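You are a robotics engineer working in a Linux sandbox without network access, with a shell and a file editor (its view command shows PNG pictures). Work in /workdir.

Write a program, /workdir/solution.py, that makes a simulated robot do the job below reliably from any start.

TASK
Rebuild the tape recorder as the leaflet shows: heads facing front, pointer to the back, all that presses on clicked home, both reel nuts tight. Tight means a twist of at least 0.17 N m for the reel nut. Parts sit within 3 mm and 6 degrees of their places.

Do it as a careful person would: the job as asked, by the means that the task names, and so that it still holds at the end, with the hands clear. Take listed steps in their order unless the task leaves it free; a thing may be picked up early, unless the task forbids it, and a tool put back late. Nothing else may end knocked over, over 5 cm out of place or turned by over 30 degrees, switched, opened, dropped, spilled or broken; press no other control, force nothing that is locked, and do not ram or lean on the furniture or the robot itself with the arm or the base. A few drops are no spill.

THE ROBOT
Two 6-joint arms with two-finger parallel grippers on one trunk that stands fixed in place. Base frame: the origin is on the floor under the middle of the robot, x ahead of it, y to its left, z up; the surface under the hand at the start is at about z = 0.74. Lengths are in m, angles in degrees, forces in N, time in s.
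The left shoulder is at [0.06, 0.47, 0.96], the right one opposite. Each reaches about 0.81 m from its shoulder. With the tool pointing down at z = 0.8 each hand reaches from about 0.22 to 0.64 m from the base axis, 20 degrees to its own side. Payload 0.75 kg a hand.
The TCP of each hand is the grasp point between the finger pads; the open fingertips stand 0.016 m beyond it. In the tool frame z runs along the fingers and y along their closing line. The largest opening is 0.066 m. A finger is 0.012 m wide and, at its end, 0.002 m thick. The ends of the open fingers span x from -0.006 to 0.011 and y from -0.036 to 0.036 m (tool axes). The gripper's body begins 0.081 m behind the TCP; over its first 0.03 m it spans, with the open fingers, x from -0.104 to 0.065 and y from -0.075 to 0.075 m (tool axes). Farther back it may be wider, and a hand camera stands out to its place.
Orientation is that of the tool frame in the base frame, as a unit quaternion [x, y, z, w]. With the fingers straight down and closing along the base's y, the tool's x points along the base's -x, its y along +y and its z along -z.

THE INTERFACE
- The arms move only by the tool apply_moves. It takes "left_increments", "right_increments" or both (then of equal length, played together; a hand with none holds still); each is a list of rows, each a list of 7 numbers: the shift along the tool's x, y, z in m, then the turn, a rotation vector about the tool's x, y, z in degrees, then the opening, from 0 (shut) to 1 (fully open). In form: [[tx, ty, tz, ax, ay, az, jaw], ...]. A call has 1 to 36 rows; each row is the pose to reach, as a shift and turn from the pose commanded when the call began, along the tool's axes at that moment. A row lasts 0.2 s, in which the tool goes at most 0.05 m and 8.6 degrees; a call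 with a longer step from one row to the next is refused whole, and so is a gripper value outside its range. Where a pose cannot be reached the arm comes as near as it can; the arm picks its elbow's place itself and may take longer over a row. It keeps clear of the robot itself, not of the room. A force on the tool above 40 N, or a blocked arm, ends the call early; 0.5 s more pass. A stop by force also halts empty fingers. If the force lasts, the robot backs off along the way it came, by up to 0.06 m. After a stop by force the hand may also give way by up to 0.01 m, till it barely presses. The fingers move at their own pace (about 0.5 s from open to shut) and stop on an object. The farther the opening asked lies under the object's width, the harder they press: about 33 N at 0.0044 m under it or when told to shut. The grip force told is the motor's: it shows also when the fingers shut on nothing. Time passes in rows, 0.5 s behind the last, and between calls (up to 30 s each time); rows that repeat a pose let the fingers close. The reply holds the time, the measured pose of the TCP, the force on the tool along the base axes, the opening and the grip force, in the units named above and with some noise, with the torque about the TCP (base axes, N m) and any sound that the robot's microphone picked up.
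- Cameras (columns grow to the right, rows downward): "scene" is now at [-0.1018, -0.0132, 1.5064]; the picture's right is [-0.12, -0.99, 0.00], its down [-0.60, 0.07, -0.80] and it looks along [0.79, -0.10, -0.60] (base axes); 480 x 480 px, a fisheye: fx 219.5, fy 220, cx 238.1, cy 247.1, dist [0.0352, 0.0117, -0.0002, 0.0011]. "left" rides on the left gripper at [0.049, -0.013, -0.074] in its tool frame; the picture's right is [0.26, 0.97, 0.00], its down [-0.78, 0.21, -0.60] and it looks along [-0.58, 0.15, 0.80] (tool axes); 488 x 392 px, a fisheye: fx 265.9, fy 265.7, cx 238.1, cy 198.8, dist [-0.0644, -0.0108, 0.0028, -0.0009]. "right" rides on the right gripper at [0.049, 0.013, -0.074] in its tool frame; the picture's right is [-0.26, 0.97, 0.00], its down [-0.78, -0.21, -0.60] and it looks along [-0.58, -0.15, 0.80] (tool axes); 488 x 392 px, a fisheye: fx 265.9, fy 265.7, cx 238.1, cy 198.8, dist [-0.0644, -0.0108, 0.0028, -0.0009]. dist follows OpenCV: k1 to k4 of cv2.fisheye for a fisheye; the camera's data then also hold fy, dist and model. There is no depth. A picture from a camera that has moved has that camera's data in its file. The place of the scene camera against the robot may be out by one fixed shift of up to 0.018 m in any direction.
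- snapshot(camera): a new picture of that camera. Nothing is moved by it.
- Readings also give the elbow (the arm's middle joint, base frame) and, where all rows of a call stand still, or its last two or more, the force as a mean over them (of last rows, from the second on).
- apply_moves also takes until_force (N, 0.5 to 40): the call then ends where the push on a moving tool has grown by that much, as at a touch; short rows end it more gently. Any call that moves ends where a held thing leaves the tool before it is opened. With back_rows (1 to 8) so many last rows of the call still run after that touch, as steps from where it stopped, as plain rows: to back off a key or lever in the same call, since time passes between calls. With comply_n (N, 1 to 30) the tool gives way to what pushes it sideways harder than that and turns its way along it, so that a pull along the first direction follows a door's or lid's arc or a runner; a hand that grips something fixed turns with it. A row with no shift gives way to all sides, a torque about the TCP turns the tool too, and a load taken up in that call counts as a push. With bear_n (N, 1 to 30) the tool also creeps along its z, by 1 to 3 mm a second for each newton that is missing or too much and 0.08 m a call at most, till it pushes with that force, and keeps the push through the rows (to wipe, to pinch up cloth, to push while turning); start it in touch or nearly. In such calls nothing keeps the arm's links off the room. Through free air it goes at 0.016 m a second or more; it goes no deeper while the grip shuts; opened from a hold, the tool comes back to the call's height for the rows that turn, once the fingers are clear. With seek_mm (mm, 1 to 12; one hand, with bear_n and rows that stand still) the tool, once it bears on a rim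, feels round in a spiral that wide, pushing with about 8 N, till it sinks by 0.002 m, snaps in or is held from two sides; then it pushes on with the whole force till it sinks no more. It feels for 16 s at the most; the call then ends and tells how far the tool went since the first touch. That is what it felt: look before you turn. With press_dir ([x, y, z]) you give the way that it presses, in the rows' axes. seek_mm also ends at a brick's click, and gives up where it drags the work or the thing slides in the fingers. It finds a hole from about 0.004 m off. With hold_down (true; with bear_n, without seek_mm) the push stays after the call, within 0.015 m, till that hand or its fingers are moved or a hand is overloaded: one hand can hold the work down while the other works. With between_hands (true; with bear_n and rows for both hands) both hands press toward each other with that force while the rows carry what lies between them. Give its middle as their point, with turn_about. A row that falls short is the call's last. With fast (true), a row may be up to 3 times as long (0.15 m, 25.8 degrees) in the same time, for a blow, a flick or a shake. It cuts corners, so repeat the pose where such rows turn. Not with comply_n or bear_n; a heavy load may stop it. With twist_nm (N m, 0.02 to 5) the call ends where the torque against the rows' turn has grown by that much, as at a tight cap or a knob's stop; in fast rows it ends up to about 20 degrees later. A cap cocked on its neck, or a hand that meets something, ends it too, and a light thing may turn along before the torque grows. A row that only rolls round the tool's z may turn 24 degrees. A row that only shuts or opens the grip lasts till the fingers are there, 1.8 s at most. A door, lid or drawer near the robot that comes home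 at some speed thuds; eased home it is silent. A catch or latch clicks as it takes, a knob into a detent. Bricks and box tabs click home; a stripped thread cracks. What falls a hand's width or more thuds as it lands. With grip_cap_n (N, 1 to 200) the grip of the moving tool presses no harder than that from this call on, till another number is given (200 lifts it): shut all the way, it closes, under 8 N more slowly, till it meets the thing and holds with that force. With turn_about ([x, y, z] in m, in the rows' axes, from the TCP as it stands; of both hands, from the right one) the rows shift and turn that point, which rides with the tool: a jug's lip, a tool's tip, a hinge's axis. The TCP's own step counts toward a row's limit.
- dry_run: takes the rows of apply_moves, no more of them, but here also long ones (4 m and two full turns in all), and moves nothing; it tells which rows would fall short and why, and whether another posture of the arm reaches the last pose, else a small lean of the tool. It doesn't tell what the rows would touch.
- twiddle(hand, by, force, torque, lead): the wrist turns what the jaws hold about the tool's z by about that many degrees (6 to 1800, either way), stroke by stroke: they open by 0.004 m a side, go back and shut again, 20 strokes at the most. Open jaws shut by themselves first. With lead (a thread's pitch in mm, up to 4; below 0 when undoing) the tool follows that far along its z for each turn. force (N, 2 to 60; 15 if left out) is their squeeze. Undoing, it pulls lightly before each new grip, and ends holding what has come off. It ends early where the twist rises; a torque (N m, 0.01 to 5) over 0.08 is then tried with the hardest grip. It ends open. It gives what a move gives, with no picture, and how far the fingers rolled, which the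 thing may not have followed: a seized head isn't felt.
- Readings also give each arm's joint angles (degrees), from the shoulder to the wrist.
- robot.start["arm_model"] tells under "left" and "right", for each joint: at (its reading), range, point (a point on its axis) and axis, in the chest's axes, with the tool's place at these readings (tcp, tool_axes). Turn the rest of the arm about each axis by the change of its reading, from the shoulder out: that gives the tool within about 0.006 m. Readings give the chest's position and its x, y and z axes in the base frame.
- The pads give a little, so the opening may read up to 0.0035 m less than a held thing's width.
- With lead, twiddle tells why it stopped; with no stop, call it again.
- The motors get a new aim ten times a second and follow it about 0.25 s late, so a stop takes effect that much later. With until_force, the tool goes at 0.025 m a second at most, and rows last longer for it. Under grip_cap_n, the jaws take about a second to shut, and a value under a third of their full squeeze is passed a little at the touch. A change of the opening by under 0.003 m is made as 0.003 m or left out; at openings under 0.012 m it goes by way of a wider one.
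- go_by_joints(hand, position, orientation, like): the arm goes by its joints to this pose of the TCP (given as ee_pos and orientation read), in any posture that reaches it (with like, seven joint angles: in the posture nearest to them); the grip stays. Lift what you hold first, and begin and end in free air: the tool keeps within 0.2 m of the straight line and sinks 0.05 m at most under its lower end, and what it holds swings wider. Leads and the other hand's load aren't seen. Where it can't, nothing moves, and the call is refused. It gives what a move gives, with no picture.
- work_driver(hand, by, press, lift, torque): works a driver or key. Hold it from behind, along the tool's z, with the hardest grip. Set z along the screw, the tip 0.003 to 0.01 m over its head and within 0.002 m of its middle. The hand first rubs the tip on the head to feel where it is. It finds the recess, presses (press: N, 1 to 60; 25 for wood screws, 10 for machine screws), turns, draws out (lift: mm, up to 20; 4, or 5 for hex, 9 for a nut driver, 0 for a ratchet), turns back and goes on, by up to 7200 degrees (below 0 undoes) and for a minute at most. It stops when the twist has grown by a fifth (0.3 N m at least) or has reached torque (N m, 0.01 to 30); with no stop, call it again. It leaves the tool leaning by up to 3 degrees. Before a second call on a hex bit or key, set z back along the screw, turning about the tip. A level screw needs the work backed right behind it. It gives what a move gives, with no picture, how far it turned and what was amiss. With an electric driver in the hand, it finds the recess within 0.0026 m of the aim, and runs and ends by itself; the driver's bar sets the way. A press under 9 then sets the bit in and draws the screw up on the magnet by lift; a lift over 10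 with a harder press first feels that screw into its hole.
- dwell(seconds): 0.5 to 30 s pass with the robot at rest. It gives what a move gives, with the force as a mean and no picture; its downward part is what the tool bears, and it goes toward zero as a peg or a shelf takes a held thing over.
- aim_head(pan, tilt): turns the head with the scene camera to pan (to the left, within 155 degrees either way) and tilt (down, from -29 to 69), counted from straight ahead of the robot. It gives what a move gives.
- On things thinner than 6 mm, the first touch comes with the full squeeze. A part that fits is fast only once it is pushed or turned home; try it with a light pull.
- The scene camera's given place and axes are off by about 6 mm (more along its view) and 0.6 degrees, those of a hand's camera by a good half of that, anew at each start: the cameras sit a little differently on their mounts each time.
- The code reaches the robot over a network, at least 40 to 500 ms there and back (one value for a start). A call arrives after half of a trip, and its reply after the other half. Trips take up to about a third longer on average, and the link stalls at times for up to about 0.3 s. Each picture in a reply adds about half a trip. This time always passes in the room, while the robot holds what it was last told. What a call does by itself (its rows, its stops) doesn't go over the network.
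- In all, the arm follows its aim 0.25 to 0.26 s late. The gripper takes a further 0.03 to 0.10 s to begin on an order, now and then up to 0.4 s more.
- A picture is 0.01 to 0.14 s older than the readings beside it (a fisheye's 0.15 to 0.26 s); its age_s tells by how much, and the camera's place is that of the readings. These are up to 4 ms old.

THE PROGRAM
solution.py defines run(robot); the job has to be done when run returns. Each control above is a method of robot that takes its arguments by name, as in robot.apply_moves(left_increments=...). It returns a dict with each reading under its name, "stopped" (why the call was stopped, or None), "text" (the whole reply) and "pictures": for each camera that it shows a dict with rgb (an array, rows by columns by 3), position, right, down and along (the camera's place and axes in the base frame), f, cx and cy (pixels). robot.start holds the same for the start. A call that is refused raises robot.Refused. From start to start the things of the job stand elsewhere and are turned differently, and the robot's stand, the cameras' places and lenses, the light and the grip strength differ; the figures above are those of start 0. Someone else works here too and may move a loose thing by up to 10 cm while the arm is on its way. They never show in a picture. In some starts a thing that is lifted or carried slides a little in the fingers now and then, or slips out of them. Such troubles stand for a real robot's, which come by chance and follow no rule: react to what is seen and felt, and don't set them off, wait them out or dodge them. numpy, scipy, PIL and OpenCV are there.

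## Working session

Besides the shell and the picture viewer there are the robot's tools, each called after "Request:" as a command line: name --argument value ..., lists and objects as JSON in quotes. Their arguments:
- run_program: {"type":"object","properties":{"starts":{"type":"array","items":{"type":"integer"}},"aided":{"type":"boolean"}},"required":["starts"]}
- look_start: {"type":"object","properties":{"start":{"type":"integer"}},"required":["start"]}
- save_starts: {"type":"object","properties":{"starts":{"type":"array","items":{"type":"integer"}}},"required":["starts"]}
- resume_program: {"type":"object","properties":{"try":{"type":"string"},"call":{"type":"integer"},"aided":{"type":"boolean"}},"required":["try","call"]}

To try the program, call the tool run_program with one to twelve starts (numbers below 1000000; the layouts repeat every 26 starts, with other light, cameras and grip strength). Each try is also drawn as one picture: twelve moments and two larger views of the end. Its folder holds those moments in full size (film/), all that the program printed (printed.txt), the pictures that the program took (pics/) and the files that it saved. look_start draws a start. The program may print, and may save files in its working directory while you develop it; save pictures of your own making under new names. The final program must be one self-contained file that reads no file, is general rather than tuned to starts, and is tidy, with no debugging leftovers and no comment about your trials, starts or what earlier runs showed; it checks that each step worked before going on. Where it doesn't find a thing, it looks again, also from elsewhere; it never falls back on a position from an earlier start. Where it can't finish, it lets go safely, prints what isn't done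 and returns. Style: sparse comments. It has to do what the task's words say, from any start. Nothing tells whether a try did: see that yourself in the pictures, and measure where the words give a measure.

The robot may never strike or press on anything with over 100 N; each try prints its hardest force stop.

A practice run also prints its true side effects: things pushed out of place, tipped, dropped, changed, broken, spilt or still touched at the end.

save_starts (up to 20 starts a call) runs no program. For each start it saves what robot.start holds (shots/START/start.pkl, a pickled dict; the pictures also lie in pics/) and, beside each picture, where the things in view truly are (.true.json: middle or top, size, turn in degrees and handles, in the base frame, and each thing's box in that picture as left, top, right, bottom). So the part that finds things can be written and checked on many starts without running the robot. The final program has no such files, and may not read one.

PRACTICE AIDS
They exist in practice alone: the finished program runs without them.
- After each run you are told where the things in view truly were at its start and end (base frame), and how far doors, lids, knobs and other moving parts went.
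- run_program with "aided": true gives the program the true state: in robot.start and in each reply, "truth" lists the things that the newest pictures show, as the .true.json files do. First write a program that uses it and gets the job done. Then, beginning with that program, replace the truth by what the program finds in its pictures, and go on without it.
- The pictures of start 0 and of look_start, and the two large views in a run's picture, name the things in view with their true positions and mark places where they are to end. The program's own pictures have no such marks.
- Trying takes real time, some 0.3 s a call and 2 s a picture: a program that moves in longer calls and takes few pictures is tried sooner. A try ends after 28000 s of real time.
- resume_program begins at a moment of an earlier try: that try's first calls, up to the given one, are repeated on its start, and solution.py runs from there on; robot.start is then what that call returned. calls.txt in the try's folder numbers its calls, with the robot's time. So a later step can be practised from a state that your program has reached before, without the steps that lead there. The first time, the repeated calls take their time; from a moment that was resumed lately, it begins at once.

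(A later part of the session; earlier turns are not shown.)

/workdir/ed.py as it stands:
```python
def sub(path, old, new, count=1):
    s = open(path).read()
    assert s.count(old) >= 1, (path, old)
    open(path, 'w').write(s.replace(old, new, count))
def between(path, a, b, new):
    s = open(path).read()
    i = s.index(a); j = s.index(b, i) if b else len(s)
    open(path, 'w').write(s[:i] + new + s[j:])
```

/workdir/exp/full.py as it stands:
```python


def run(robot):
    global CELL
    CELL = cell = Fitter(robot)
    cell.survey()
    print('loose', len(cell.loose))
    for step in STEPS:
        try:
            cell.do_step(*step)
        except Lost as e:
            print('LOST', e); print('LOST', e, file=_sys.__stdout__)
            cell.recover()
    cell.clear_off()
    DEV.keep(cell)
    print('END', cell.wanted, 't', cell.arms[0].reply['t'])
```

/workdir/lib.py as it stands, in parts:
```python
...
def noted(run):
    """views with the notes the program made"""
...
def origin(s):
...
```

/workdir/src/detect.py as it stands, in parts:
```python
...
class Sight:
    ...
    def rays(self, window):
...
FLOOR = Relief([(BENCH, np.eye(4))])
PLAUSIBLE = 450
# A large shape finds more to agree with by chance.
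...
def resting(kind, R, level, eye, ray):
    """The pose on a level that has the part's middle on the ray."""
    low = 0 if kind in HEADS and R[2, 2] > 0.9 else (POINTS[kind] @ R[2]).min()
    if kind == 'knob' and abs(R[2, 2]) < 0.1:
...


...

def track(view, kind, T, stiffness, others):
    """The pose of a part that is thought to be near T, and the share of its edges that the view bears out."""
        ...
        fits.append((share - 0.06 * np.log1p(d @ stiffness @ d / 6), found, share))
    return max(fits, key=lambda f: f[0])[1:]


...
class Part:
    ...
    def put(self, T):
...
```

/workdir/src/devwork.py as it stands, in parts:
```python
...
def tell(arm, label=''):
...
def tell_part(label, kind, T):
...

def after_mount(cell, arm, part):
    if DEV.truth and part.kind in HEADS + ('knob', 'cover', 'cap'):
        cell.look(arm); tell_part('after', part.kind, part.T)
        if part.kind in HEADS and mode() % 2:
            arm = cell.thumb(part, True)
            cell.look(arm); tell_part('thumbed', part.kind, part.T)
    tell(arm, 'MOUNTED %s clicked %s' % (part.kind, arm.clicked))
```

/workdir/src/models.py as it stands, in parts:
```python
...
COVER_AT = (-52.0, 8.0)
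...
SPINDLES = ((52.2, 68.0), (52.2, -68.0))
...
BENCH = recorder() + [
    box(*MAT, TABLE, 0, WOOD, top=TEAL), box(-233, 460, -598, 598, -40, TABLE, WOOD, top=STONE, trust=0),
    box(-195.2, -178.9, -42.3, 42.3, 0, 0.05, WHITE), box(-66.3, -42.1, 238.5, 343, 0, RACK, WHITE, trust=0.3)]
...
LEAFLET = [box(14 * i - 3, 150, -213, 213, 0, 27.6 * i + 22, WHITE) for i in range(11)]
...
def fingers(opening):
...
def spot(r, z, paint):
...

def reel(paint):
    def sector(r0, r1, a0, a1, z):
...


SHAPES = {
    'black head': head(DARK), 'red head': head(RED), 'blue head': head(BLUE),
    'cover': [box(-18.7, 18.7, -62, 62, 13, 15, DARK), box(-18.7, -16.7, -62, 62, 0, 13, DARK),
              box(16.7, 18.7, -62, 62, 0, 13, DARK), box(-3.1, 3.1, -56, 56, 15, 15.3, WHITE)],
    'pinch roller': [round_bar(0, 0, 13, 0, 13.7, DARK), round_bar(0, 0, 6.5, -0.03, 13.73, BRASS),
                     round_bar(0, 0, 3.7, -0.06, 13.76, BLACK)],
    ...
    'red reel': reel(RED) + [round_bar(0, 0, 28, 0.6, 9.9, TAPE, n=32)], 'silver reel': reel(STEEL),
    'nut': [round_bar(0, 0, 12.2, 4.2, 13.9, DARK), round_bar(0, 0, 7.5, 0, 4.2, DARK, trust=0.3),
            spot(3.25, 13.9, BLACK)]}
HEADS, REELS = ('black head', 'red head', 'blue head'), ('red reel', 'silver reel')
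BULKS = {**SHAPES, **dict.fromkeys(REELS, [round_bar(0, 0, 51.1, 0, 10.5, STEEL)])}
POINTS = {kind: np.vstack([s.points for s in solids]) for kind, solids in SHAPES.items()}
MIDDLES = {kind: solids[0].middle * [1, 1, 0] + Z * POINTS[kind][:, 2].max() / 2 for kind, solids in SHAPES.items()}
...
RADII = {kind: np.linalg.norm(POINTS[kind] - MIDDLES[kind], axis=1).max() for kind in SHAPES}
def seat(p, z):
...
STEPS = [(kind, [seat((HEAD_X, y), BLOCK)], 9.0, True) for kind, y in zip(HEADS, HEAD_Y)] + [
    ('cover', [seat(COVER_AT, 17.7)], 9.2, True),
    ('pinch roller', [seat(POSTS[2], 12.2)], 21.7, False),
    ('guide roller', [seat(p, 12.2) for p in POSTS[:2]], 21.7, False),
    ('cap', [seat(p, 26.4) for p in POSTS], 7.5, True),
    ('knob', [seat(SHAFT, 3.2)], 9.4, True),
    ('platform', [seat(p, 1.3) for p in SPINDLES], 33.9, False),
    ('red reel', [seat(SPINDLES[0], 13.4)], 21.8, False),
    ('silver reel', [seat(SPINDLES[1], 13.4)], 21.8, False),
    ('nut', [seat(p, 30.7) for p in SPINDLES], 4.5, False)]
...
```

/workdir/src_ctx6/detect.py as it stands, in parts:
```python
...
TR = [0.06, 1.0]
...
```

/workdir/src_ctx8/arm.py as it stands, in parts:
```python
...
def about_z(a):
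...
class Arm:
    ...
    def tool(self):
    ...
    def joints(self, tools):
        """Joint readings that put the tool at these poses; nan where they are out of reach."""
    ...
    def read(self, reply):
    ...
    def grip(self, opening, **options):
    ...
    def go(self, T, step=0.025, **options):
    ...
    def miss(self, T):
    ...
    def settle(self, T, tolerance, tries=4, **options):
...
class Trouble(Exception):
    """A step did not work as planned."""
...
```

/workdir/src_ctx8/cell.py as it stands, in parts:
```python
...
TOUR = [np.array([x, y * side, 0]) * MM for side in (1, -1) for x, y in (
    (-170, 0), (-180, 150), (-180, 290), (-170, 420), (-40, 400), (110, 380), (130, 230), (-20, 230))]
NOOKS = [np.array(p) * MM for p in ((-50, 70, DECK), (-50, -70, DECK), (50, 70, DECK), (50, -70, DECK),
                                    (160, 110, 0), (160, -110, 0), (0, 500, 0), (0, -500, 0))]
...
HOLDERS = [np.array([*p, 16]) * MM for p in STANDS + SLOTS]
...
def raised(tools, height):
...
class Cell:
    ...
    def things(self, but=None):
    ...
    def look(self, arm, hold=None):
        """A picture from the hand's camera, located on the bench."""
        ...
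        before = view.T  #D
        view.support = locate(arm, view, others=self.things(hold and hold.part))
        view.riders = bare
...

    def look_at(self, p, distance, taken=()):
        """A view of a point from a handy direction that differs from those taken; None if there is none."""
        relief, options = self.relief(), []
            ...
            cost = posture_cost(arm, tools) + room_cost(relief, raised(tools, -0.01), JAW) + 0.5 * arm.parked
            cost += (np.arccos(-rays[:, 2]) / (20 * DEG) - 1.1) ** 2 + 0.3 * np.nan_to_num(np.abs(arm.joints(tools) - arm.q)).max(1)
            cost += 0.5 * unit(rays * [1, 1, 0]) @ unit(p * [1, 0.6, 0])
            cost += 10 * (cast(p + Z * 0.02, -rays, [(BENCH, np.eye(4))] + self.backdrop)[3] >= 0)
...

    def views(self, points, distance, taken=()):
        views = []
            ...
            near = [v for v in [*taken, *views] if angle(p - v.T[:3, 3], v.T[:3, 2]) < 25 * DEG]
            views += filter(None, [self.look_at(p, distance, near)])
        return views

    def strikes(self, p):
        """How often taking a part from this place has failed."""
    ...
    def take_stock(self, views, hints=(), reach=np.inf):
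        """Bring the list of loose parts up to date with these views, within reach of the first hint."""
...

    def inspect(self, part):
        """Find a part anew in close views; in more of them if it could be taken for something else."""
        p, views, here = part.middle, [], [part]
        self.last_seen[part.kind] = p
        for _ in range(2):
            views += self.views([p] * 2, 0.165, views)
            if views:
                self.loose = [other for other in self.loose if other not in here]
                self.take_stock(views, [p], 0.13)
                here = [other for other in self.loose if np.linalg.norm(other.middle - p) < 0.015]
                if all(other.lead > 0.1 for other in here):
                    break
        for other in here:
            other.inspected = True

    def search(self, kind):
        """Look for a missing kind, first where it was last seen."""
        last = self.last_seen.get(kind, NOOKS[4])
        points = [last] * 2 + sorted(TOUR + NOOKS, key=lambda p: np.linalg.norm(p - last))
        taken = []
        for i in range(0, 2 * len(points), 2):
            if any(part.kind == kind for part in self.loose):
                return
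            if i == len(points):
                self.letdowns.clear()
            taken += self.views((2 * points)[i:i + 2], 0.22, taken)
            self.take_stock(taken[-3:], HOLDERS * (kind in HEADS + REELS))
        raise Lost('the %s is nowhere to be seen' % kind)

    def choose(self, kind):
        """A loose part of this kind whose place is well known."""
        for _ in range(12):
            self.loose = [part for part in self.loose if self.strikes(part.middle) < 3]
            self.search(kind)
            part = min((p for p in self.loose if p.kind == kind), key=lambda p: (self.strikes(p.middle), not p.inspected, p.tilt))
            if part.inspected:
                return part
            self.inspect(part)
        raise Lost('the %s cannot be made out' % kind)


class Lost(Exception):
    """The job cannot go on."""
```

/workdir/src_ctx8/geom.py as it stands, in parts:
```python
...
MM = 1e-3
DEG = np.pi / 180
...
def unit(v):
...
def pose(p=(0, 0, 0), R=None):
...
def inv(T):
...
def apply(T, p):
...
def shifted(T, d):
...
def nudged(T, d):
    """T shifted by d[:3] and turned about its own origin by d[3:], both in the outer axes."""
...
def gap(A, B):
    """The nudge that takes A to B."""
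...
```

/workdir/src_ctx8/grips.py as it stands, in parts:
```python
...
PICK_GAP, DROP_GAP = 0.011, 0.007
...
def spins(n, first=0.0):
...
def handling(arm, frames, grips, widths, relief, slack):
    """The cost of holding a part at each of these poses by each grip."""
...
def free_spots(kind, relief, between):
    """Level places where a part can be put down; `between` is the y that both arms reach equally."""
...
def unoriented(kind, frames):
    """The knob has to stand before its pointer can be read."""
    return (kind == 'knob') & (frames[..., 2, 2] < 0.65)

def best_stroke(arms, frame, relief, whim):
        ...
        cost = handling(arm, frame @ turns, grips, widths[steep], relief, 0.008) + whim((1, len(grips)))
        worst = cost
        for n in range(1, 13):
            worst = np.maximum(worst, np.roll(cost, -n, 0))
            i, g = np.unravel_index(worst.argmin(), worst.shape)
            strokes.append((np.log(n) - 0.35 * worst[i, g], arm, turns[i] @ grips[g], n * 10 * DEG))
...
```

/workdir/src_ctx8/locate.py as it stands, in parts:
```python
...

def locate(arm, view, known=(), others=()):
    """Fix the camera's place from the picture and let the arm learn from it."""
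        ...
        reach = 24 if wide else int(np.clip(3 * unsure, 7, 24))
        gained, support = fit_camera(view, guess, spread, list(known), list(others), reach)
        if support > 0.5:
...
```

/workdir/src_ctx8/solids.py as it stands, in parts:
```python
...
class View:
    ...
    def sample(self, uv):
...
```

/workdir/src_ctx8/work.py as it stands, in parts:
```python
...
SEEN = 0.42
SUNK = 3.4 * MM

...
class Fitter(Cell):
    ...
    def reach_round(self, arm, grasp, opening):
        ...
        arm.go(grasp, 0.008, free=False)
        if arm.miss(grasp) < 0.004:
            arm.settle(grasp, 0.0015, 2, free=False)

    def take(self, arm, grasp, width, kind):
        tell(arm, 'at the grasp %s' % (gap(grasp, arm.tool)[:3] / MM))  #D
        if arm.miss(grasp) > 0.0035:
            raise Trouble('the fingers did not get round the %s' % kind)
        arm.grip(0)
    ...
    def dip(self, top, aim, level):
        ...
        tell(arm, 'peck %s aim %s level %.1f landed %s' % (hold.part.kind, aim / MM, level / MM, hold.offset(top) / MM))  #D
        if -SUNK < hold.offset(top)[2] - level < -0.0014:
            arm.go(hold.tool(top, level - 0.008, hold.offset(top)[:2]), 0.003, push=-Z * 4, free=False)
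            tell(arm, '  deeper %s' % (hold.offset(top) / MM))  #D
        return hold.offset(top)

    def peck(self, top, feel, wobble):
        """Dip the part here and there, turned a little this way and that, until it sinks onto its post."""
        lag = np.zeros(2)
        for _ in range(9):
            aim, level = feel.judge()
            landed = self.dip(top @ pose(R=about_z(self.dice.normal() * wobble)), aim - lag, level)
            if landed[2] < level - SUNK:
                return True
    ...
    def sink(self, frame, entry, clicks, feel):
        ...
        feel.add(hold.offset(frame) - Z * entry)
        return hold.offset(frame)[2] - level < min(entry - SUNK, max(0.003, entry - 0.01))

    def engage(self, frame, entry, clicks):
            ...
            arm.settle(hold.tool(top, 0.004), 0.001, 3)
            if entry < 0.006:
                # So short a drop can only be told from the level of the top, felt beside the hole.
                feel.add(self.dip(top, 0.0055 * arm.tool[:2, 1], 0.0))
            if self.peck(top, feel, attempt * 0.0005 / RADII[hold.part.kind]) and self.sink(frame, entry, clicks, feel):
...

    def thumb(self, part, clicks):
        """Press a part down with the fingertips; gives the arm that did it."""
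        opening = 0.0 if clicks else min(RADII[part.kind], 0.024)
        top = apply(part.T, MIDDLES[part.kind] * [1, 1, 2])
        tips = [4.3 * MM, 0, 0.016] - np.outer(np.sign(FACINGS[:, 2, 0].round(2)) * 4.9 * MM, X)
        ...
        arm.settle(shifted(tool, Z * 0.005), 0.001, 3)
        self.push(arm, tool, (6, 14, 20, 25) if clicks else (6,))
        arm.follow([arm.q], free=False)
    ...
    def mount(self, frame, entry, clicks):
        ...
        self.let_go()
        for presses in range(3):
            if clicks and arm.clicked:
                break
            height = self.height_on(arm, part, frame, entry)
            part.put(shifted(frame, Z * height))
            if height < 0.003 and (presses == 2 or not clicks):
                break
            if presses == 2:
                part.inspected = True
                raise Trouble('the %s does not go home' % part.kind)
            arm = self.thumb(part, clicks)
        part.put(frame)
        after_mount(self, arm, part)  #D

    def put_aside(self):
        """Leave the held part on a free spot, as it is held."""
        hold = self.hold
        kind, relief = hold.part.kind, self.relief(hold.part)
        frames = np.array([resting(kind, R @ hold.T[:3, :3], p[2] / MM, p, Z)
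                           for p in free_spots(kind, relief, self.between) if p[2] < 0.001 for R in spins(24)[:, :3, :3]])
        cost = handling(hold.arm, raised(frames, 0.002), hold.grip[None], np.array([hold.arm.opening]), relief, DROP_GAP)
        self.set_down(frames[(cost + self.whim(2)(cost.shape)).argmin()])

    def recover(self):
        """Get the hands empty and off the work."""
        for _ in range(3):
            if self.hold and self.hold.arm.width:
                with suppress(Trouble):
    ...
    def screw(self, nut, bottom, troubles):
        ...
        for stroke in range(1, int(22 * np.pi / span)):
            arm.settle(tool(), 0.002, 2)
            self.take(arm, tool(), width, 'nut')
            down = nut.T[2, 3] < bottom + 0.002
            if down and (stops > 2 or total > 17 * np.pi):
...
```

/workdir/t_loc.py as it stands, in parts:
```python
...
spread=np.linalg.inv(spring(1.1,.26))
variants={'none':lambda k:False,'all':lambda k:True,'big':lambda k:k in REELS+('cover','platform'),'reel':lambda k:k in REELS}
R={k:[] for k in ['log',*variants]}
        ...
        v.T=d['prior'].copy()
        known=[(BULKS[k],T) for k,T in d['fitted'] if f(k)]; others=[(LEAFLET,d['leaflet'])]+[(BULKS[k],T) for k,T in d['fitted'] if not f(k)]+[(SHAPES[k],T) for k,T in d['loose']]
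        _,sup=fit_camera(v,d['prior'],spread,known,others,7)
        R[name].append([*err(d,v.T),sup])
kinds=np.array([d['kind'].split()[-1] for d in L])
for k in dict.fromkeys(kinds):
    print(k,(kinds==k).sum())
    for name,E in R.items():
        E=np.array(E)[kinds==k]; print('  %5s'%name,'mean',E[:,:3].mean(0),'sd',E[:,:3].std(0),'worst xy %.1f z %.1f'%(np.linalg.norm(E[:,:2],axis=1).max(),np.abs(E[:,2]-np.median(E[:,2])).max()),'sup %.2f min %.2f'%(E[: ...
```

View /workdir/v/a.png

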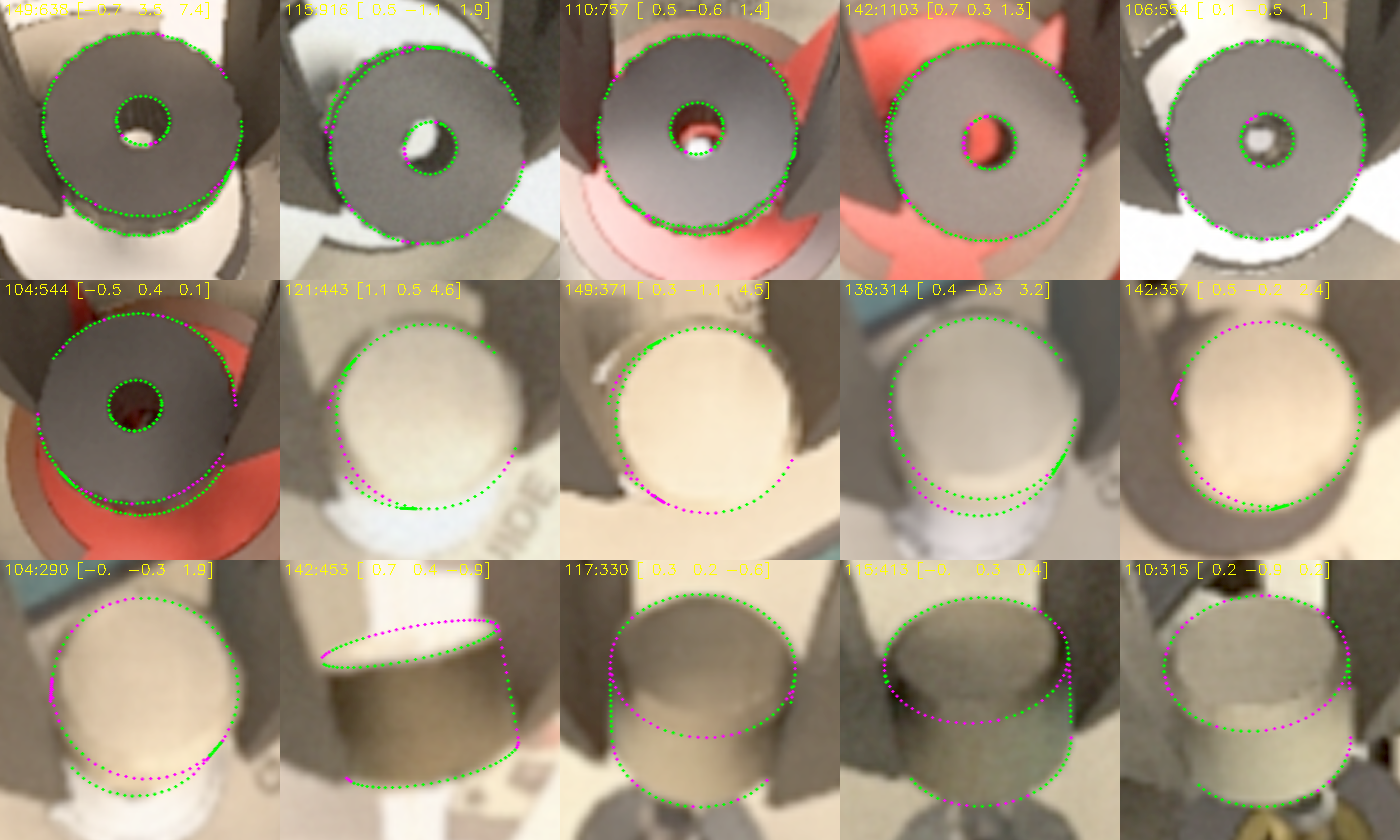

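```bash
cd /workdir && cat > t_loc3.py <<'EOF'
from lib import *
L=[d for d in pickle.load(open('locs.pkl','rb')) if d['kind'] in ('nut','cap')]
spread=np.linalg.inv(spring(1.1,.26))
def mk(d):
    v=View.__new__(View); vars(v).update(d['view']); v.image=v.image.astype(np.float32)
    v.riders=[(s,inv(d['mount'])@T) for s,T in fingers(d['opening'])]+[(BULKS[d['kind']],d['rel'])]
    v.T=d['prior'].copy()
    _,d['sup']=fit_camera(v,d['prior'],spread,[(BULKS[k],T) for k,T in d['fitted'] if k in REELS],[(LEAFLET,d['leaflet'])]+[(BULKS[k],T) for k,T in d['fitted'] if k not in REELS]+[(SHAPES[k],T) for k,T in d['loose']],7)
    v.riders.pop(); return v
for d in L: d['v']=mk(d)
rng=np.random.default_rng(0); N=rng.normal(size=(200,3))*[1,0.1,1]*MM
def test(kind,shape,label):
    SHAPES[kind]=shape; E=[]
    for i,d in enumerate(x for x in L if x['kind']==kind):
        v=d['v']; T=v.T@d['rel']; tool=v.T@inv(d['mount']); c=(POINTS[kind].min(0)+POINTS[kind].max(0))/2
        e0=d['true']-[.0005,0,0]-apply(T,c)
        T=shifted(T,Z*e0[2]+unit(apply(T,c)-v.T[:3,3])*0+tool[:3,:3]@N[i])
        F,s=track(v,kind,T,spring((1.5,.2,1.5),(.5,1.2,.7),tool[:3,:3]),[(BENCH,np.eye(4))]+[(BULKS[k],P) for k,P in d['fitted']])
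        E.append([*((d['true']-[.0005,0,0]-apply(F,c))/MM),s])
    E=np.array(E); print(kind,label,'mean',E.mean(0),'sd',E.std(0),'med z %.2f worst z %.1f'%(np.median(E[:,2]),np.abs(E[:,2]).max()))
test('cap',SHAPES['cap'],'old')
for r,z2,rt in ((7.35,8.9,6.4),(7.45,8.9,6.4),(7.5,9,6.5),(7.45,8.6,6.2),(7.5,8.8,6.7),(7.45,9.2,6.2)):
    test('cap',[round_bar(0,0,r,0,z2,CREAM),round_bar(0,0,r,z2,9.9,CREAM,r1=rt),spot(3.2,0,GREY)],(r,z2,rt))
for r,h in ((12.2,3.25),(12.05,3.25),(11.95,3.2)):
    test('nut',[round_bar(0,0,r,4.2,13.9,DARK),round_bar(0,0,7.5,0,4.2,DARK,trust=.3),spot(h,13.9,BLACK)],(r,h))
EOF
OMP_NUM_THREADS=1 timeout 550 python -u t_loc3.py | cut -c1-170
```

```text
cap old mean [0.27 0.   0.39 0.66] sd [0.42 0.45 0.87 0.1 ] med z 0.38 worst z 2.8
cap (7.35, 8.9, 6.4) mean [ 0.51  0.03 -1.15  0.58] sd [0.75 0.56 0.89 0.09] med z -1.29 worst z 2.5
cap (7.45, 8.9, 6.4) mean [ 0.36  0.04 -0.76  0.59] sd [0.7  0.47 0.87 0.09] med z -0.79 worst z 2.1
cap (7.5, 9, 6.5) mean [ 0.25  0.03 -0.38  0.58] sd [0.69 0.46 0.91 0.09] med z -0.33 worst z 2.3
cap (7.45, 8.6, 6.2) mean [ 0.41  0.02 -1.27  0.59] sd [0.58 0.47 0.79 0.09] med z -1.36 worst z 2.6
cap (7.5, 8.8, 6.7) mean [ 0.19  0.04 -0.1   0.56] sd [0.72 0.49 1.07 0.09] med z -0.22 worst z 2.9
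cap (7.45, 9.2, 6.2) mean [ 0.35  0.07 -0.07  0.65] sd [0.68 0.5  1.15 0.1 ] med z -0.19 worst z 3.8
nut (12.2, 3.25) mean [0.1  0.17 1.76 0.69] sd [0.53 0.7  1.03 0.06] med z 1.76 worst z 6.1
nut (12.05, 3.25) mean [0.08 0.17 1.04 0.69] sd [0.51 0.66 1.02 0.06] med z 0.96 worst z 5.4
nut (11.95, 3.2) mean [0.06 0.17 0.47 0.69] sd [0.54 0.65 1.01 0.06] med z 0.32 worst z 4.8
```

```bash
cd /workdir && cat > t_loc4.py <<'EOF'
from lib import *
# offsets of fitted parts from their seats, as seen in views located by the bench alone
SEATS=[(k,s) for k,ss,_,_ in STEPS for s in ss]
acc={}
for s in (104,131,106,133,117,144,121):
    for v in noted((14,s)):
        i=v.info
        if i['support']<.8: continue
        fitted=[(k,P) for k,P in i['parts'] if any(k==k2 and np.linalg.norm(P[:2,3]-S[:2,3])<.0005 and abs(P[2,3]-S[2,3])<.007 for k2,S in SEATS)]
        if i['held']: v.riders.append((BULKS[i['held'][0]],inv(v.T)@i['held'][1]))
        cand=[(k,P) for k,P in fitted if k in ('cover','platform','pinch roller','knob')+REELS and np.linalg.norm(P[:3,3]-v.T[:3,3])<.24 and v.inside(v.project(P[:3,3]),40)]
        if not cand: continue
        all_=[(BULKS[k],P) for k,P in fitted]
        e=Edges(v,[(BENCH,np.eye(4))],all_+[(LEAFLET,i['leaflet'])]+v.carried(),3)
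        if e.support()<330: continue
        for k,P in cand:
            oth=[(BENCH,np.eye(4))]+[(BULKS[k2],Q) for k2,Q in fitted if Q is not P]+v.carried()
            T=P
            for reach in (5,3):
                e=Edges(v,[(BULKS[k],T)],oth,reach)
                if e.weight.sum()<15: break
                d,H=best_nudge([e],T[:3,3],spring(1.5,.05),gap(T,P),reach*np.array([.5,.35,.25])); T=nudged(T,d)
            else:
                e=Edges(v,[(BULKS[k],T)],oth,3)
                acc.setdefault(k,[]).append([*(gap(P,T)[:3]/MM),e.support()/e.weight.sum(),e.weight.sum()])
for k,a in acc.items(): a=np.array(a); print(k,len(a),'med',np.median(a,0),'sd',a.std(0))
for s in (104,131,106,133,110,115,117,144,121,149):
    t=[v for v in noted((14,s)) if v.truth][-1].truth
    print(s,[(x['name'][:6],((np.array(x['centre'])-origin(s))/MM).round(1).tolist()) for x in t if 'reel' in x['name'] and 'nut' not in x['name'] and 'plat' not in x['name']][:2])
EOF
OMP_NUM_THREADS=1 timeout 550 python -u t_loc4.py | cut -c1-170
```

```text
cover 116 med [ -0.04   0.05   0.3    0.82 201.19] sd [  0.95   1.33   1.23   0.08 114.13]
pinch roller 62 med [-0.04  0.23 -0.16  0.83 66.78] sd [ 0.53  0.42  0.39  0.08 23.5 ]
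knob 18 med [  0.26  -0.02   0.13   0.69 131.13] sd [ 0.37  0.3   0.71  0.06 63.46]
platform 11 med [ -0.27  -0.09   1.04   0.52 149.67] sd [ 1.08  0.89  2.91  0.27 20.41]
red reel 13 med [-0.31  0.96  0.39  0.9  80.72] sd [0.19 0.71 0.36 0.03 9.61]
silver reel 13 med [-0.19  0.17  0.68  0.76 80.78] sd [0.24 0.45 0.23 0.1  4.34]
104 [('red ta', [53.5, 68.0, 86.7]), ('empty ', [52.5, -67.0, 86.7])]
131 [('red ta', [54.5, 69.0, 86.7]), ('empty ', [53.5, -68.0, 86.7])]
106 [('red ta', [54.5, 69.0, 86.7]), ('empty ', [53.5, -67.0, 86.7])]
133 [('red ta', [53.5, 68.0, 86.7]), ('empty ', [53.5, -68.0, 86.7])]
110 [('red ta', [53.5, 68.0, 86.7]), ('empty ', [53.5, -68.0, 86.7])]
115 [('red ta', [53.5, 67.0, 86.7]), ('empty ', [53.5, -68.0, 86.7])]
117 [('red ta', [54.5, 68.0, 86.7]), ('empty ', [54.5, -68.0, 86.7])]
144 [('red ta', [54.5, 68.0, 86.7]), ('empty ', [53.5, -68.0, 86.7])]
121 [('red ta', [53.5, 68.0, 86.7]), ('empty ', [52.5, -68.0, 86.7])]
149 [('red ta', [54.5, 68.0, 86.7]), ('empty ', [52.5, -67.0, 86.7])]
```

```bash
cd /workdir && python - <<'EOF'
exec(open('/workdir/ed.py').read())
m='/workdir/src/models.py'
sub(m,"[seat(COVER_AT, 17.7)], 9.2","[seat(COVER_AT, 18.0)], 8.9")
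sub(m,"[seat(p, 1.3) for p in SPINDLES], 33.9","[seat(p, 1.6) for p in SPINDLES], 33.6")
sub(m,"[seat(SPINDLES[0], 13.4)], 21.8","[seat(SPINDLES[0], 13.9)], 21.3")
sub(m,"[seat(SPINDLES[1], 13.4)], 21.8","[seat(SPINDLES[1], 13.9)], 21.3")
sub(m,"round_bar(0, 0, 12.2, 4.2, 13.9, DARK)","round_bar(0, 0, 12.05, 4.2, 13.9, DARK)")
s=open('t_loc.py').read()
s=s.replace("spread=","for d in L: d['fitted']=[(k,shifted(T,Z*MM*{'cover':.3,'platform':.3,'red reel':.5,'silver reel':.5}.get(k,0))) for k,T in d['fitted']]\nspread=",1)
s=s.replace("'all':lambda k:True,","").replace(",'reel':lambda k:k in REELS","").replace("R[name].append([*err(d,v.T),sup])","R[name].append([*err(d,v.T),sup])\n        if sup<.55 or np.linalg.norm(err(d,v.T)[:2])>2.2 or abs(err(d,v.T)[2])>4.7: print(name,d['s'],d['n'],d['kind'],err(d,v.T),'%.2f'%sup)")
s=s.replace("for name,E in R.items():","for name,E in list(R.items())[1:]:")
open('t_loc.py','w').write(s)
EOF
OMP_NUM_THREADS=1 timeout 550 python -u t_loc.py | cut -c1-150
```

```text
none 131 458 platform [ 0.6  -1.57 -5.17] 0.64
none 131 563 silver reel [ 2.33 -0.19 -4.54] 0.57
none 106 527 silver reel [ 4.05 -0.54 -3.32] 0.60
none 138 805 knob [ 1.96  2.52 14.46] 0.83
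big 138 805 knob [ 1.94  2.3  14.83] 0.83
none 138 1128 nut [ 2.5   0.74 -3.18] 0.61
big 115 257 pinch roller [-2.28 -0.1   0.93] 0.64
none 142 440 cap [ 2.03  0.93 -0.88] 0.65
none 142 809 platform [ 2.47 -0.65 -2.85] 0.78
none 142 944 nut [ 3.35 -1.63 -1.51] 0.72
big 117 212 pinch roller [-2.35 -0.38  0.4 ] 0.70
none 117 413 platform [ 1.68  1.53 -4.79] 0.73
big 121 443 cap [0.55 0.77 4.87] 0.75
big 149 371 cap [-0.39 -1.27  4.72] 0.81
big 149 591 silver reel [-1.56  1.89  0.94] 0.78
none 149 627 nut [-0.92  4.12  7.68] 0.80
none 149 638 nut [-0.7   3.66  7.76] 0.79
big 149 638 nut [-0.96  3.46 10.23] 0.30
head 42
   none mean [0.24 0.04 0.54] sd [0.37 0.51 0.68] worst xy 2.0 z 1.4 sup 0.79 min 0.71
    big mean [0.24 0.04 0.54] sd [0.37 0.51 0.68] worst xy 2.0 z 1.4 sup 0.79 min 0.71
cover 12
   none mean [ 0.61 -0.08 -0.31] sd [0.3  0.57 0.3 ] worst xy 1.4 z 0.7 sup 0.91 min 0.86
    big mean [ 0.61 -0.08 -0.31] sd [0.3  0.57 0.3 ] worst xy 1.4 z 0.7 sup 0.91 min 0.86
roller 36
   none mean [-0.   -0.23 -0.04] sd [0.67 0.43 0.65] worst xy 2.1 z 1.7 sup 0.87 min 0.71
    big mean [-0.15 -0.21  0.31] sd [0.73 0.5  0.59] worst xy 2.4 z 1.8 sup 0.80 min 0.64
cap 43
   none mean [0.34 0.01 0.42] sd [0.47 0.43 1.24] worst xy 2.2 z 4.6 sup 0.86 min 0.65
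    big mean [0.25 0.03 0.77] sd [0.67 0.48 1.2 ] worst xy 1.9 z 4.5 sup 0.79 min 0.64
knob 13
   none mean [0.38 0.2  0.9 ] sd [0.54 0.76 3.93] worst xy 3.2 z 14.8 sup 0.89 min 0.83
    big mean [0.6  0.15 1.28] sd [0.54 0.75 3.93] worst xy 3.0 z 14.7 sup 0.83 min 0.76
platform 26
   none mean [ 0.31 -0.05 -1.43] sd [0.83 0.7  1.37] worst xy 2.6 z 4.1 sup 0.83 min 0.56
    big mean [-0.27 -0.12 -0.64] sd [0.59 0.58 0.85] worst xy 1.8 z 1.6 sup 0.79 min 0.62
reel 24
   none mean [ 0.78 -0.16 -0.61] sd [0.99 0.48 1.11] worst xy 4.1 z 4.2 sup 0.85 min 0.57
    big mean [-0.11 -0.02  0.35] sd [0.84 0.77 0.54] worst xy 2.4 z 1.2 sup 0.79 min 0.71
nut 24
   none mean [0.46 0.23 1.37] sd [1.03 1.34 2.22] worst xy 4.2 z 6.6 sup 0.85 min 0.61
    big mean [0.05 0.19 2.1 ] sd [0.6  0.86 1.77] worst xy 3.6 z 8.3 sup 0.79 min 0.30
```

```bash
cd /workdir && python - <<'EOF'
s=open('t_loc.py').read()
s=s.replace("variants={'none':lambda k:False,","import copy\ndef scaled(k,t):\n    out=[copy.copy(x) for x in BULKS[k]]\n    for x in out: x.trust=x.trust*t\n    return out\nTR={'big':1,'t3':.3,'t15':.15}\nbig=lambda k:k in REELS+('cover','platform')\nvariants={'t3':big,'t15':big,")
s=s.replace("known=[(BULKS[k],T)","known=[(scaled(k,TR[name] if k=='cover' else 1),T)")
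s=s.replace("for d in L:\n    v=mk","L=[d for d in L if 'head' not in d['kind'] and d['kind']!='cover' and (d['s'],d['n']) not in ((149,638),(138,805))]\nfor d in L:\n    v=mk")
open('t_loc5.py','w').write(s)
EOF
OMP_NUM_THREADS=1 timeout 550 python -u t_loc5.py | cut -c1-150
```

```text
big 115 257 pinch roller [-2.28 -0.1   0.93] 0.64
t3 117 212 pinch roller [-2.23 -0.31  0.12] 0.72
big 117 212 pinch roller [-2.35 -0.38  0.4 ] 0.70
t3 121 443 cap [0.73 0.6  4.74] 0.81
big 121 443 cap [0.55 0.77 4.87] 0.75
big 149 371 cap [-0.39 -1.27  4.72] 0.81
t3 149 591 silver reel [-1.48  1.78  0.84] 0.84
big 149 591 silver reel [-1.56  1.89  0.94] 0.78
roller 36
     t3 mean [-0.11 -0.21  0.12] sd [0.67 0.44 0.61] worst xy 2.2 z 1.8 sup 0.83 min 0.67
    t15 mean [-0.08 -0.22  0.05] sd [0.65 0.43 0.62] worst xy 2.2 z 1.8 sup 0.85 min 0.68
    big mean [-0.15 -0.21  0.31] sd [0.73 0.5  0.59] worst xy 2.4 z 1.8 sup 0.80 min 0.64
cap 43
     t3 mean [0.32 0.03 0.59] sd [0.61 0.44 1.22] worst xy 2.1 z 4.5 sup 0.82 min 0.65
    t15 mean [0.35 0.02 0.53] sd [0.57 0.44 1.22] worst xy 2.1 z 4.5 sup 0.84 min 0.65
    big mean [0.25 0.03 0.77] sd [0.67 0.48 1.2 ] worst xy 1.9 z 4.5 sup 0.79 min 0.64
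knob 12
     t3 mean [ 0.39 -0.    0.  ] sd [0.34 0.4  0.3 ] worst xy 1.0 z 0.5 sup 0.85 min 0.80
    t15 mean [ 0.34  0.   -0.08] sd [0.32 0.39 0.29] worst xy 0.9 z 0.6 sup 0.87 min 0.81
    big mean [ 0.49 -0.03  0.15] sd [0.39 0.44 0.35] worst xy 1.2 z 0.6 sup 0.83 min 0.76
platform 26
     t3 mean [-0.18 -0.1  -0.76] sd [0.59 0.55 0.88] worst xy 1.6 z 1.6 sup 0.80 min 0.58
    t15 mean [-0.11 -0.08 -0.85] sd [0.6  0.54 0.91] worst xy 1.6 z 1.6 sup 0.80 min 0.57
    big mean [-0.27 -0.12 -0.64] sd [0.59 0.58 0.85] worst xy 1.8 z 1.6 sup 0.79 min 0.62
reel 24
     t3 mean [ 0.01 -0.02  0.27] sd [0.81 0.75 0.54] worst xy 2.3 z 1.3 sup 0.79 min 0.65
    t15 mean [ 0.05 -0.04  0.21] sd [0.85 0.74 0.54] worst xy 2.1 z 1.3 sup 0.80 min 0.56
    big mean [-0.11 -0.02  0.35] sd [0.84 0.77 0.54] worst xy 2.4 z 1.2 sup 0.79 min 0.71
nut 23
     t3 mean [0.14 0.05 1.65] sd [0.56 0.54 0.5 ] worst xy 1.6 z 1.1 sup 0.82 min 0.74
    t15 mean [0.17 0.05 1.6 ] sd [0.56 0.54 0.5 ] worst xy 1.6 z 1.1 sup 0.82 min 0.74
    big mean [0.09 0.05 1.74] sd [0.57 0.53 0.51] worst xy 1.6 z 1.2 sup 0.81 min 0.73
```

```bash
cd /workdir && cp -r src src_ctx9 && python - <<'EOF'
exec(open('/workdir/ed.py').read())
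m='/workdir/src/models.py'
sub(m,"round_bar(0, 0, 12.05, 4.2, 13.9, DARK)","round_bar(0, 0, 11.95, 4.2, 13.9, DARK)")
sub(m,"spot(3.25, 13.9, BLACK)","spot(3.2, 13.9, BLACK)")
sub(m,'''    'cover': [box(-18.7, 18.7, -62, 62, 13, 15, DARK), box(-18.7, -16.7, -62, 62, 0, 13, DARK),
              box(16.7, 18.7, -62, 62, 0, 13, DARK), box(-3.1, 3.1, -56, 56, 15, 15.3, WHITE)],
''','''    'cover': cover(1.0),
''')
sub(m,'''def reel(paint):''','''def cover(trust):
    return [box(x0, x1, -y, y, z0, z1, paint, trust=trust) for x0, x1, y, z0, z1, paint in (
        (-18.7, 18.7, 62, 13, 15, DARK), (-18.7, -16.7, 62, 0, 13, DARK), (16.7, 18.7, 62, 0, 13, DARK), (-3.1, 3.1, 56, 15, 15.3, WHITE))]


def reel(paint):''')
sub(m,'''POINTS = {kind''','''LANDMARKS = {'cover': cover(0.25), **{kind: BULKS[kind] for kind in ('platform', *REELS)}}
POINTS = {kind''')
l='/workdir/src/locate.py'
sub(l,'''def locate(arm, view, known=(), others=()):''','''def locate(arm, view, landmarks=(), others=()):''')
sub(l,"spread, list(known), list(others), reach)","spread, [] if wide else list(landmarks), list(others), reach)")
c='/workdir/src/cell.py'
sub(c,"view.support = locate(arm, view, others=self.things(hold and hold.part))",'''landmarks = [(LANDMARKS[part.kind], part.T) for part in self.fitted if part.kind in LANDMARKS]
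        view.support = locate(arm, view, landmarks, self.things(hold and hold.part))''')
sub(c,'''    def look_at(self, p, distance, taken=()):
        """A view of a point from a handy direction that differs from those taken; None if there is none."""''','''    def look_at(self, p, distance, taken=(), axis=None):
        """A view of a point that differs from those taken, along the axis if one is given; None if there is none."""''')
sub(c,'''            cost += (np.arccos(-rays[:, 2]) / (20 * DEG) - 1.1) ** 2 + 0.3 * np.nan_to_num(np.abs(arm.joints(tools) - arm.q)).max(1)
''','''            cost += (np.arccos(-rays[:, 2]) / (20 * DEG) - 1.1) ** 2 if axis is None else (np.abs(rays @ axis) / 0.12 - 6) ** 2
            cost += 0.3 * np.nan_to_num(np.abs(arm.joints(tools) - arm.q)).max(1)
''')
sub(c,"def views(self, points, distance, taken=()):","def views(self, points, distance, taken=(), axis=None):")
sub(c,"[self.look_at(p, distance, near)]","[self.look_at(p, distance, near, axis)]")
between(c,"    def inspect(self, part):","class Lost",'''    def inspect(self, part):
        """Find a part anew in close views; in more of them if it could be taken for something else."""
        p, views, here, end_on = part.middle, [], [part], False
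        self.last_seen[part.kind] = p
        for _ in range(3):
            views += self.views([p] * 2, 0.165, views, part.T[:3, 2] if end_on else None)
            if views:
                self.loose = [other for other in self.loose if other not in here]
                self.take_stock(views, [p], 0.13)
                here = [other for other in self.loose if np.linalg.norm(other.middle - p) < 0.015]
            if not here or end_on:
                break
            # Only a look at its ends tells which way a cap lies.
            part = here[0]
            end_on = part.kind == 'cap' and abs(part.T[2, 2]) < 0.5
            if not end_on and (part.lead > CLEAR_LEAD or len(views) > 2):
                break
        self.letdowns += [] if here else [p]
        for other in here:
            other.inspected = True

    def has(self, kind):
        return any(part.kind == kind for part in self.loose)

    def search(self, kind):
        """Look for a missing kind, first where it was last seen."""
        last = self.last_seen.get(kind, NOOKS[4])
        points = [last] * 2 + sorted(TOUR + NOOKS, key=lambda p: np.linalg.norm(p - last))
        taken = []
        for i in range(0, 2 * len(points), 2):
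            if i == len(points):
                self.letdowns.clear()
            taken += self.views((2 * points)[i:i + 2], 0.22, taken)
            self.take_stock(taken[-3:], HOLDERS * (kind in HEADS + REELS))
            if self.has(kind):
                return
        raise Lost('the %s is nowhere to be seen' % kind)

    def choose(self, kind):
        """A loose part of this kind whose place is well known."""
        for _ in range(14):
            self.loose = [part for part in self.loose if self.strikes(part.middle) < 3]
            if not self.has(kind):
                self.search(kind)
            part = min((p for p in self.loose if p.kind == kind), key=lambda p: (self.strikes(p.middle), not p.inspected, p.tilt))
            if part.inspected:
                return part
            self.inspect(part)
        raise Lost('the %s cannot be made out' % kind)


''')
d='/workdir/src/detect.py'
sub(d,"PLAUSIBLE = 450","PLAUSIBLE, CLEAR_LEAD = 450, 200")
sub(d,"low = 0 if kind in HEADS and R[2, 2] > 0.9 else","low = 0 if kind in HEADS and 0 < level < 20 else")
sub(d,'''def track(view, kind, T, stiffness, others):''','''def pointer_turn(view, T):
    """How far the knob's pointer is seen turned from where the pose T has it; zero if it isn't seen."""
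    turns = np.linspace(-24, 24, 97) * DEG
    a, aside, across, along = np.meshgrid(turns, np.linspace(-2.5, 2.5, 41), [-1.35, -0.45, 0.45, 1.35],
                                          np.linspace(-3.8, 3.8, 16), indexing='ij')
    flat = 6 + (along + 1j * (aside + across)) * np.exp(1j * a)
    uv = view.project(apply(T, np.stack([flat.real, flat.imag, 17.4 + 0 * a], -1) * MM))
    light = np.log(view.sample(uv.reshape(len(turns), -1, 2)).mean(-1) + 10).reshape(a.shape)
    ridge = (light.mean(-1) @ [-0.5, 0.5, 0.5, -0.5]).max(1)
    if ridge.max() < 0.22 or unit(view.T[:3, 3] - T[:3, 3]) @ T[:3, 2] < 0.4:
        return 0.0
    return np.average(turns, weights=np.maximum(ridge - 0.9 * ridge.max(), 0))


def track(view, kind, T, stiffness, others):''')
sub(d,'''    return max(fits, key=lambda f: f[0])[1:]
''','''    _, found, share = max(fits, key=lambda f: f[0])
    return found @ pose(R=about_z(pointer_turn(view, found) if kind == 'knob' else 0)), share
''')
g='/workdir/src/grips.py'
sub(g,"(frames[..., 2, 2] < 0.65)","(frames[..., 2, 2] < 0.99)")
sub(g,'''        worst = cost
        for n in range(1, 13):
            worst = np.maximum(worst, np.roll(cost, -n, 0))
''','''        q = np.nan_to_num(arm.joints((frame @ turns)[:, None] @ grips))
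        worst, onward = cost, np.where(np.abs(q - np.roll(q, 1, 0)).max(2) < 30 * DEG, cost, np.inf)
        for n in range(1, 13):
            worst = np.maximum(worst, np.roll(onward, -n, 0))
''')
w='/workdir/src/work.py'
sub(w,"if arm.miss(grasp) < 0.004:","if arm.miss(grasp) < 0.006:")
sub(w,'''        if arm.miss(grasp) > 0.0035:
            raise Trouble('the fingers did not get round''','''        if arm.miss(grasp) > 0.0045:
            raise Trouble('the fingers did not get round''')
sub(w,"arm.settle(grasp, 0.0015, 2, free=False)","arm.settle(grasp, 0.0015, 2, free=False)\n            arm.settle(grasp, 0.0025, 2, free=False)")
sub(w,"            arm.settle(tool(), 0.002, 2)\n","            arm.settle(tool(), 0.002, 2)\n            arm.settle(tool(), 0.003, 3)\n")
between(w,"    def put_aside(self):","    def recover(self):",'''    def put_aside(self):
        """Leave the held part on a free spot, the way up that it is held or was found."""
        hold = self.hold
        kind, relief = hold.part.kind, self.relief(hold.part)
        ways = [(S @ T)[:3, :3] for T in (hold.T, hold.part.T) for S in spins(24)]
        spots = [p for p in free_spots(kind, relief, self.between) if p[2] < 0.001]
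        frames = np.array([resting(kind, R, p[2] / MM, p, Z) for p in spots for R in ways]).reshape(-1, 4, 4)
        cost = handling(hold.arm, raised(frames, 0.002), hold.grip[None], np.array([hold.arm.opening]), relief, DROP_GAP)[:, 0]
        if not np.isfinite(cost).any():
            raise Trouble('there is no place for the %s' % kind)
        self.set_down(frames[(cost - frames[:, 2, 2] + self.whim(2)(cost.shape)).argmin()])

''')
EOF
grep -n "spots = \[\]" -A8 src/grips.py
```

```text
63:    spots = []
64-    for wish in wishes:
65-        level = grid[np.abs(grid[:, 2] - wish[2]) < 0.0002]
66-        if len(level):
67-            spots.append(level[np.linalg.norm(level - wish, axis=1).argmin()])
68-    return np.unique(spots, axis=0)
69-
70-
71-def layovers(kind, spots, relief):
```

```bash
cd /workdir && python - <<'EOF'
exec(open('/workdir/ed.py').read())
w='/workdir/src/work.py'
sub(w,'''        if -SUNK < hold.offset(top)[2] - level < -0.0014:
            arm.go(hold.tool(top, level - 0.008, hold.offset(top)[:2]), 0.003, push=-Z * 4, free=False)
            tell(arm, '  deeper %s' % (hold.offset(top) / MM))  #D
        return hold.offset(top)
''','''        return hold.offset(top)
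''')
sub(w,'''        lag = np.zeros(2)
        for _ in range(9):
            aim, level = feel.judge()
            landed = self.dip(top @ pose(R=about_z(self.dice.normal() * wobble)), aim - lag, level)
''','''        hold, lag = self.hold, np.zeros(2)
        for _ in range(9):
            (aim, level), turned = feel.judge(), top @ pose(R=about_z(self.dice.normal() * wobble))
            landed = self.dip(turned, aim - lag, level)
            if -SUNK < landed[2] - level < -0.0014:
                hold.arm.go(hold.tool(turned, level - 0.008, landed[:2]), 0.003, push=-Z * 4, free=False)
                landed = hold.offset(top)
                tell(hold.arm, '  deeper %s' % (landed / MM))  #D
''')
sub(w,'''        return hold.offset(frame)[2] - level < min(entry - SUNK, max(0.003, entry - 0.01))
''','''        if hold.offset(frame)[2] - level > min(entry - SUNK, max(0.003, entry - 0.01)):
            return False
        if entry < SHORT:
            self.check_hold()
            tell(arm, 'seen %s' % (hold.offset(frame) / MM))  #D
        return entry > SHORT or np.linalg.norm(hold.offset(frame)[:2]) < 0.0026
''')
sub(w,"SUNK = 3.4 * MM","SUNK, SHORT = 3.4 * MM, 6 * MM")
sub(w,"if entry < 0.006:\n","if entry < SHORT:\n")
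sub(w,"0.0055 * arm.tool[:2, 1]","0.004 * arm.tool[:2, 1]")
sub(w,'''    def thumb(self, part, clicks):
        """Press a part down with the fingertips; gives the arm that did it."""
        opening = 0.0 if clicks else min(RADII[part.kind], 0.024)
''','''    def thumb(self, part, forces, opening=0.0):
        """Press a part down with the fingertips; gives the arm that did it."""
''')
sub(w,"self.push(arm, tool, (6, 14, 20, 25) if clicks else (6,))","self.push(arm, tool, forces)")
sub(w,'''        for presses in range(3):
            if clicks and arm.clicked:
                break
''','''        for presses in range(3):
            if clicks and arm.clicked:
                if part.kind in HEADS and not presses:
                    # A head may click while it still leans.
                    part.put(frame)
                    with suppress(Trouble):
                        self.thumb(part, (6, 17))
                break
''')
sub(w,"            arm = self.thumb(part, clicks)\n","            arm = self.thumb(part, (6, 14, 20, 25)) if clicks else self.thumb(part, (6,), min(RADII[part.kind], 0.024))\n")
dv='/workdir/src/devwork.py'
between(dv,"def after_mount","    tell(arm, 'MOUNTED",'''def after_mount(cell, arm, part):
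    if DEV.truth and part.kind in HEADS + ('knob',):
        arm = [a for a in cell.arms if not a.parked][0]
        cell.look(arm); tell_part('after', part.kind, part.T)
''')
EOF
./build.sh exp/full.py; ls runs/014_start138; grep -n "plan cap\|Trying\|LOST\|=====" runs/014_start138/out.txt | cut -c1-150 | head -40; cat fake2.py | head -60
```

```text
calls.txt
film
film.png
keep_1023.pkl
keep_1057.pkl
keep_1083.pkl
keep_110.pkl
keep_1111.pkl
keep_147.pkl
keep_174.pkl
keep_219.pkl
keep_246.pkl
keep_273.pkl
keep_297.pkl
keep_325.pkl
keep_34.pkl
keep_71.pkl
keep_780.pkl
keep_997.pkl
log.pkl
out.txt
pics
printed.txt
solution.py
52:===== black head
86:===== red head
118:===== blue head
150:===== cover
174:===== pinch roller
213:===== guide roller
236:===== guide roller
259:===== cap
266:   plan cap cost 0.1 left SEAT w 15 [-188 -151    6] hd -72 lean +0 -> [-30 116 100] hd -30 lean +0 
283:===== cap
290:   plan cap cost 0.5 right SEAT w 15 [-133 -315    6] hd 45 lean -15 -> [ -30 -116  100] hd -105 lean -14 
307:===== cap
322:Trying again: no hand can take the cap to its place.
323:Trying again: no hand can take the cap to its place.
324:Trying again: no hand can take the cap to its place.
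399:Trying again: no hand can take the cap to its place.
400:Trying again: no hand can take the cap to its place.
401:Trying again: no hand can take the cap to its place.
475:Trying again: no hand can take the cap to its place.
476:Trying again: no hand can take the cap to its place.
477:Trying again: no hand can take the cap to its place.
551:Trying again: no hand can take the cap to its place.
552:Trying again: no hand can take the cap to its place.
553:Trying again: no hand can take the cap to its place.
655:Trying again: no hand can take the cap to its place.
656:Trying again: no hand can take the cap to its place.
657:Trying again: no hand can take the cap to its place.
732:Trying again: no hand can take the cap to its place.
733:LOST the cap could not be fitted
734:===== knob
772:Trying again: the knob is not on its post.
956:LOST the knob cannot be made out
957:===== platform
980:===== platform
1009:===== red reel
1032:===== silver reel
1055:===== nut
"""Kinematic stand-in with rendered pictures and trivial grasping, for plain bugs."""
import pickle, sys, os, numpy as np, time, cv2
from fake import Fake
G={}; exec(open('/workdir/solution.py').read(),G); globals().update({k:G[k] for k in 'pose inv apply cast View BENCH LEAFLET SHAPES MIDDLES PAINTS PAD fingers HOLDS Z gap'.split()})
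class Fake2(Fake):
    def __init__(self,s):
        Fake.__init__(self,s,G)
        self.parts=[[o[0][2],o[0][1].copy()] for o in pickle.load(open('/workdir/found.pkl','rb'))[s]]
        self.leaf=pickle.load(open('/workdir/leaf.pkl','rb'))[s]; self.held={}; self.k=0
    def apply_moves(self,**kw):
        Fake.apply_moves(self,**kw)
        for h,a in self.arms.items():
            if h+'_increments' not in kw: continue
            T=a.place(a.q)
            if a.opening==0 and h not in self.held:
                p=min(self.parts,key=lambda p:np.linalg.norm(apply(p[1],MIDDLES[p[0]])-apply(T,PAD)))
                if np.linalg.norm(apply(p[1],MIDDLES[p[0]])-apply(T,PAD))<.012 and len(kw[h+'_increments'])==1:
                    H=inv(T)@p[1]; w=min(HOLDS[p[0]],key=lambda o:abs(np.cos(np.radians(o[0]))*H[1,0]+np.sin(np.radians(o[0]))*H[1,1]))[2]
                    self.held[h]=(p,H,w*1e-3-.0007)
            if h in self.held:
                p,H,w=self.held[h]
                if a.opening>w: del self.held[h]
                else: p[1]=T@H; a.opening=w
        r=self.reply(); self.k+=1
        if self.k%7==0: r['heard']='snap'
        return r
    def snapshot(self,camera):
        r=Fake.snapshot(self,camera); a=self.arms[camera]; v=View(r['pictures'][camera]); T=a.place(a.q); v.T=T@a.mount
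        uv=np.stack(np.meshgrid(np.arange(488),np.arange(392)),-1).reshape(-1,2)
        _,sh,p,_=cast(v.T[:3,3],v.rays(uv),[(BENCH,np.eye(4)),(LEAFLET,self.leaf)]+[(SHAPES[k],P) for k,P in self.parts]+[(s,T@F) for s,F in fingers(a.opening)])
        r['pictures'][camera]['rgb']=cv2.GaussianBlur((PAINTS[p,:3]*np.exp(-.7*sh[:,None])).reshape(392,488,3).clip(0,255).astype(np.uint8),(0,0),.6)
        return r
s=int(sys.argv[1]); os.makedirs('/tmp/fk_start%d'%s,exist_ok=True); os.chdir('/tmp/fk_start%d'%s)
f=Fake2(s%26)
for h,a in f.arms.items():
    a.find_mount(View(f.start['pictures'][h])); f.start['pictures'][h]=f.snapshot(h)['pictures'][h]
G['run'](f); print('sim t',f.t)
```

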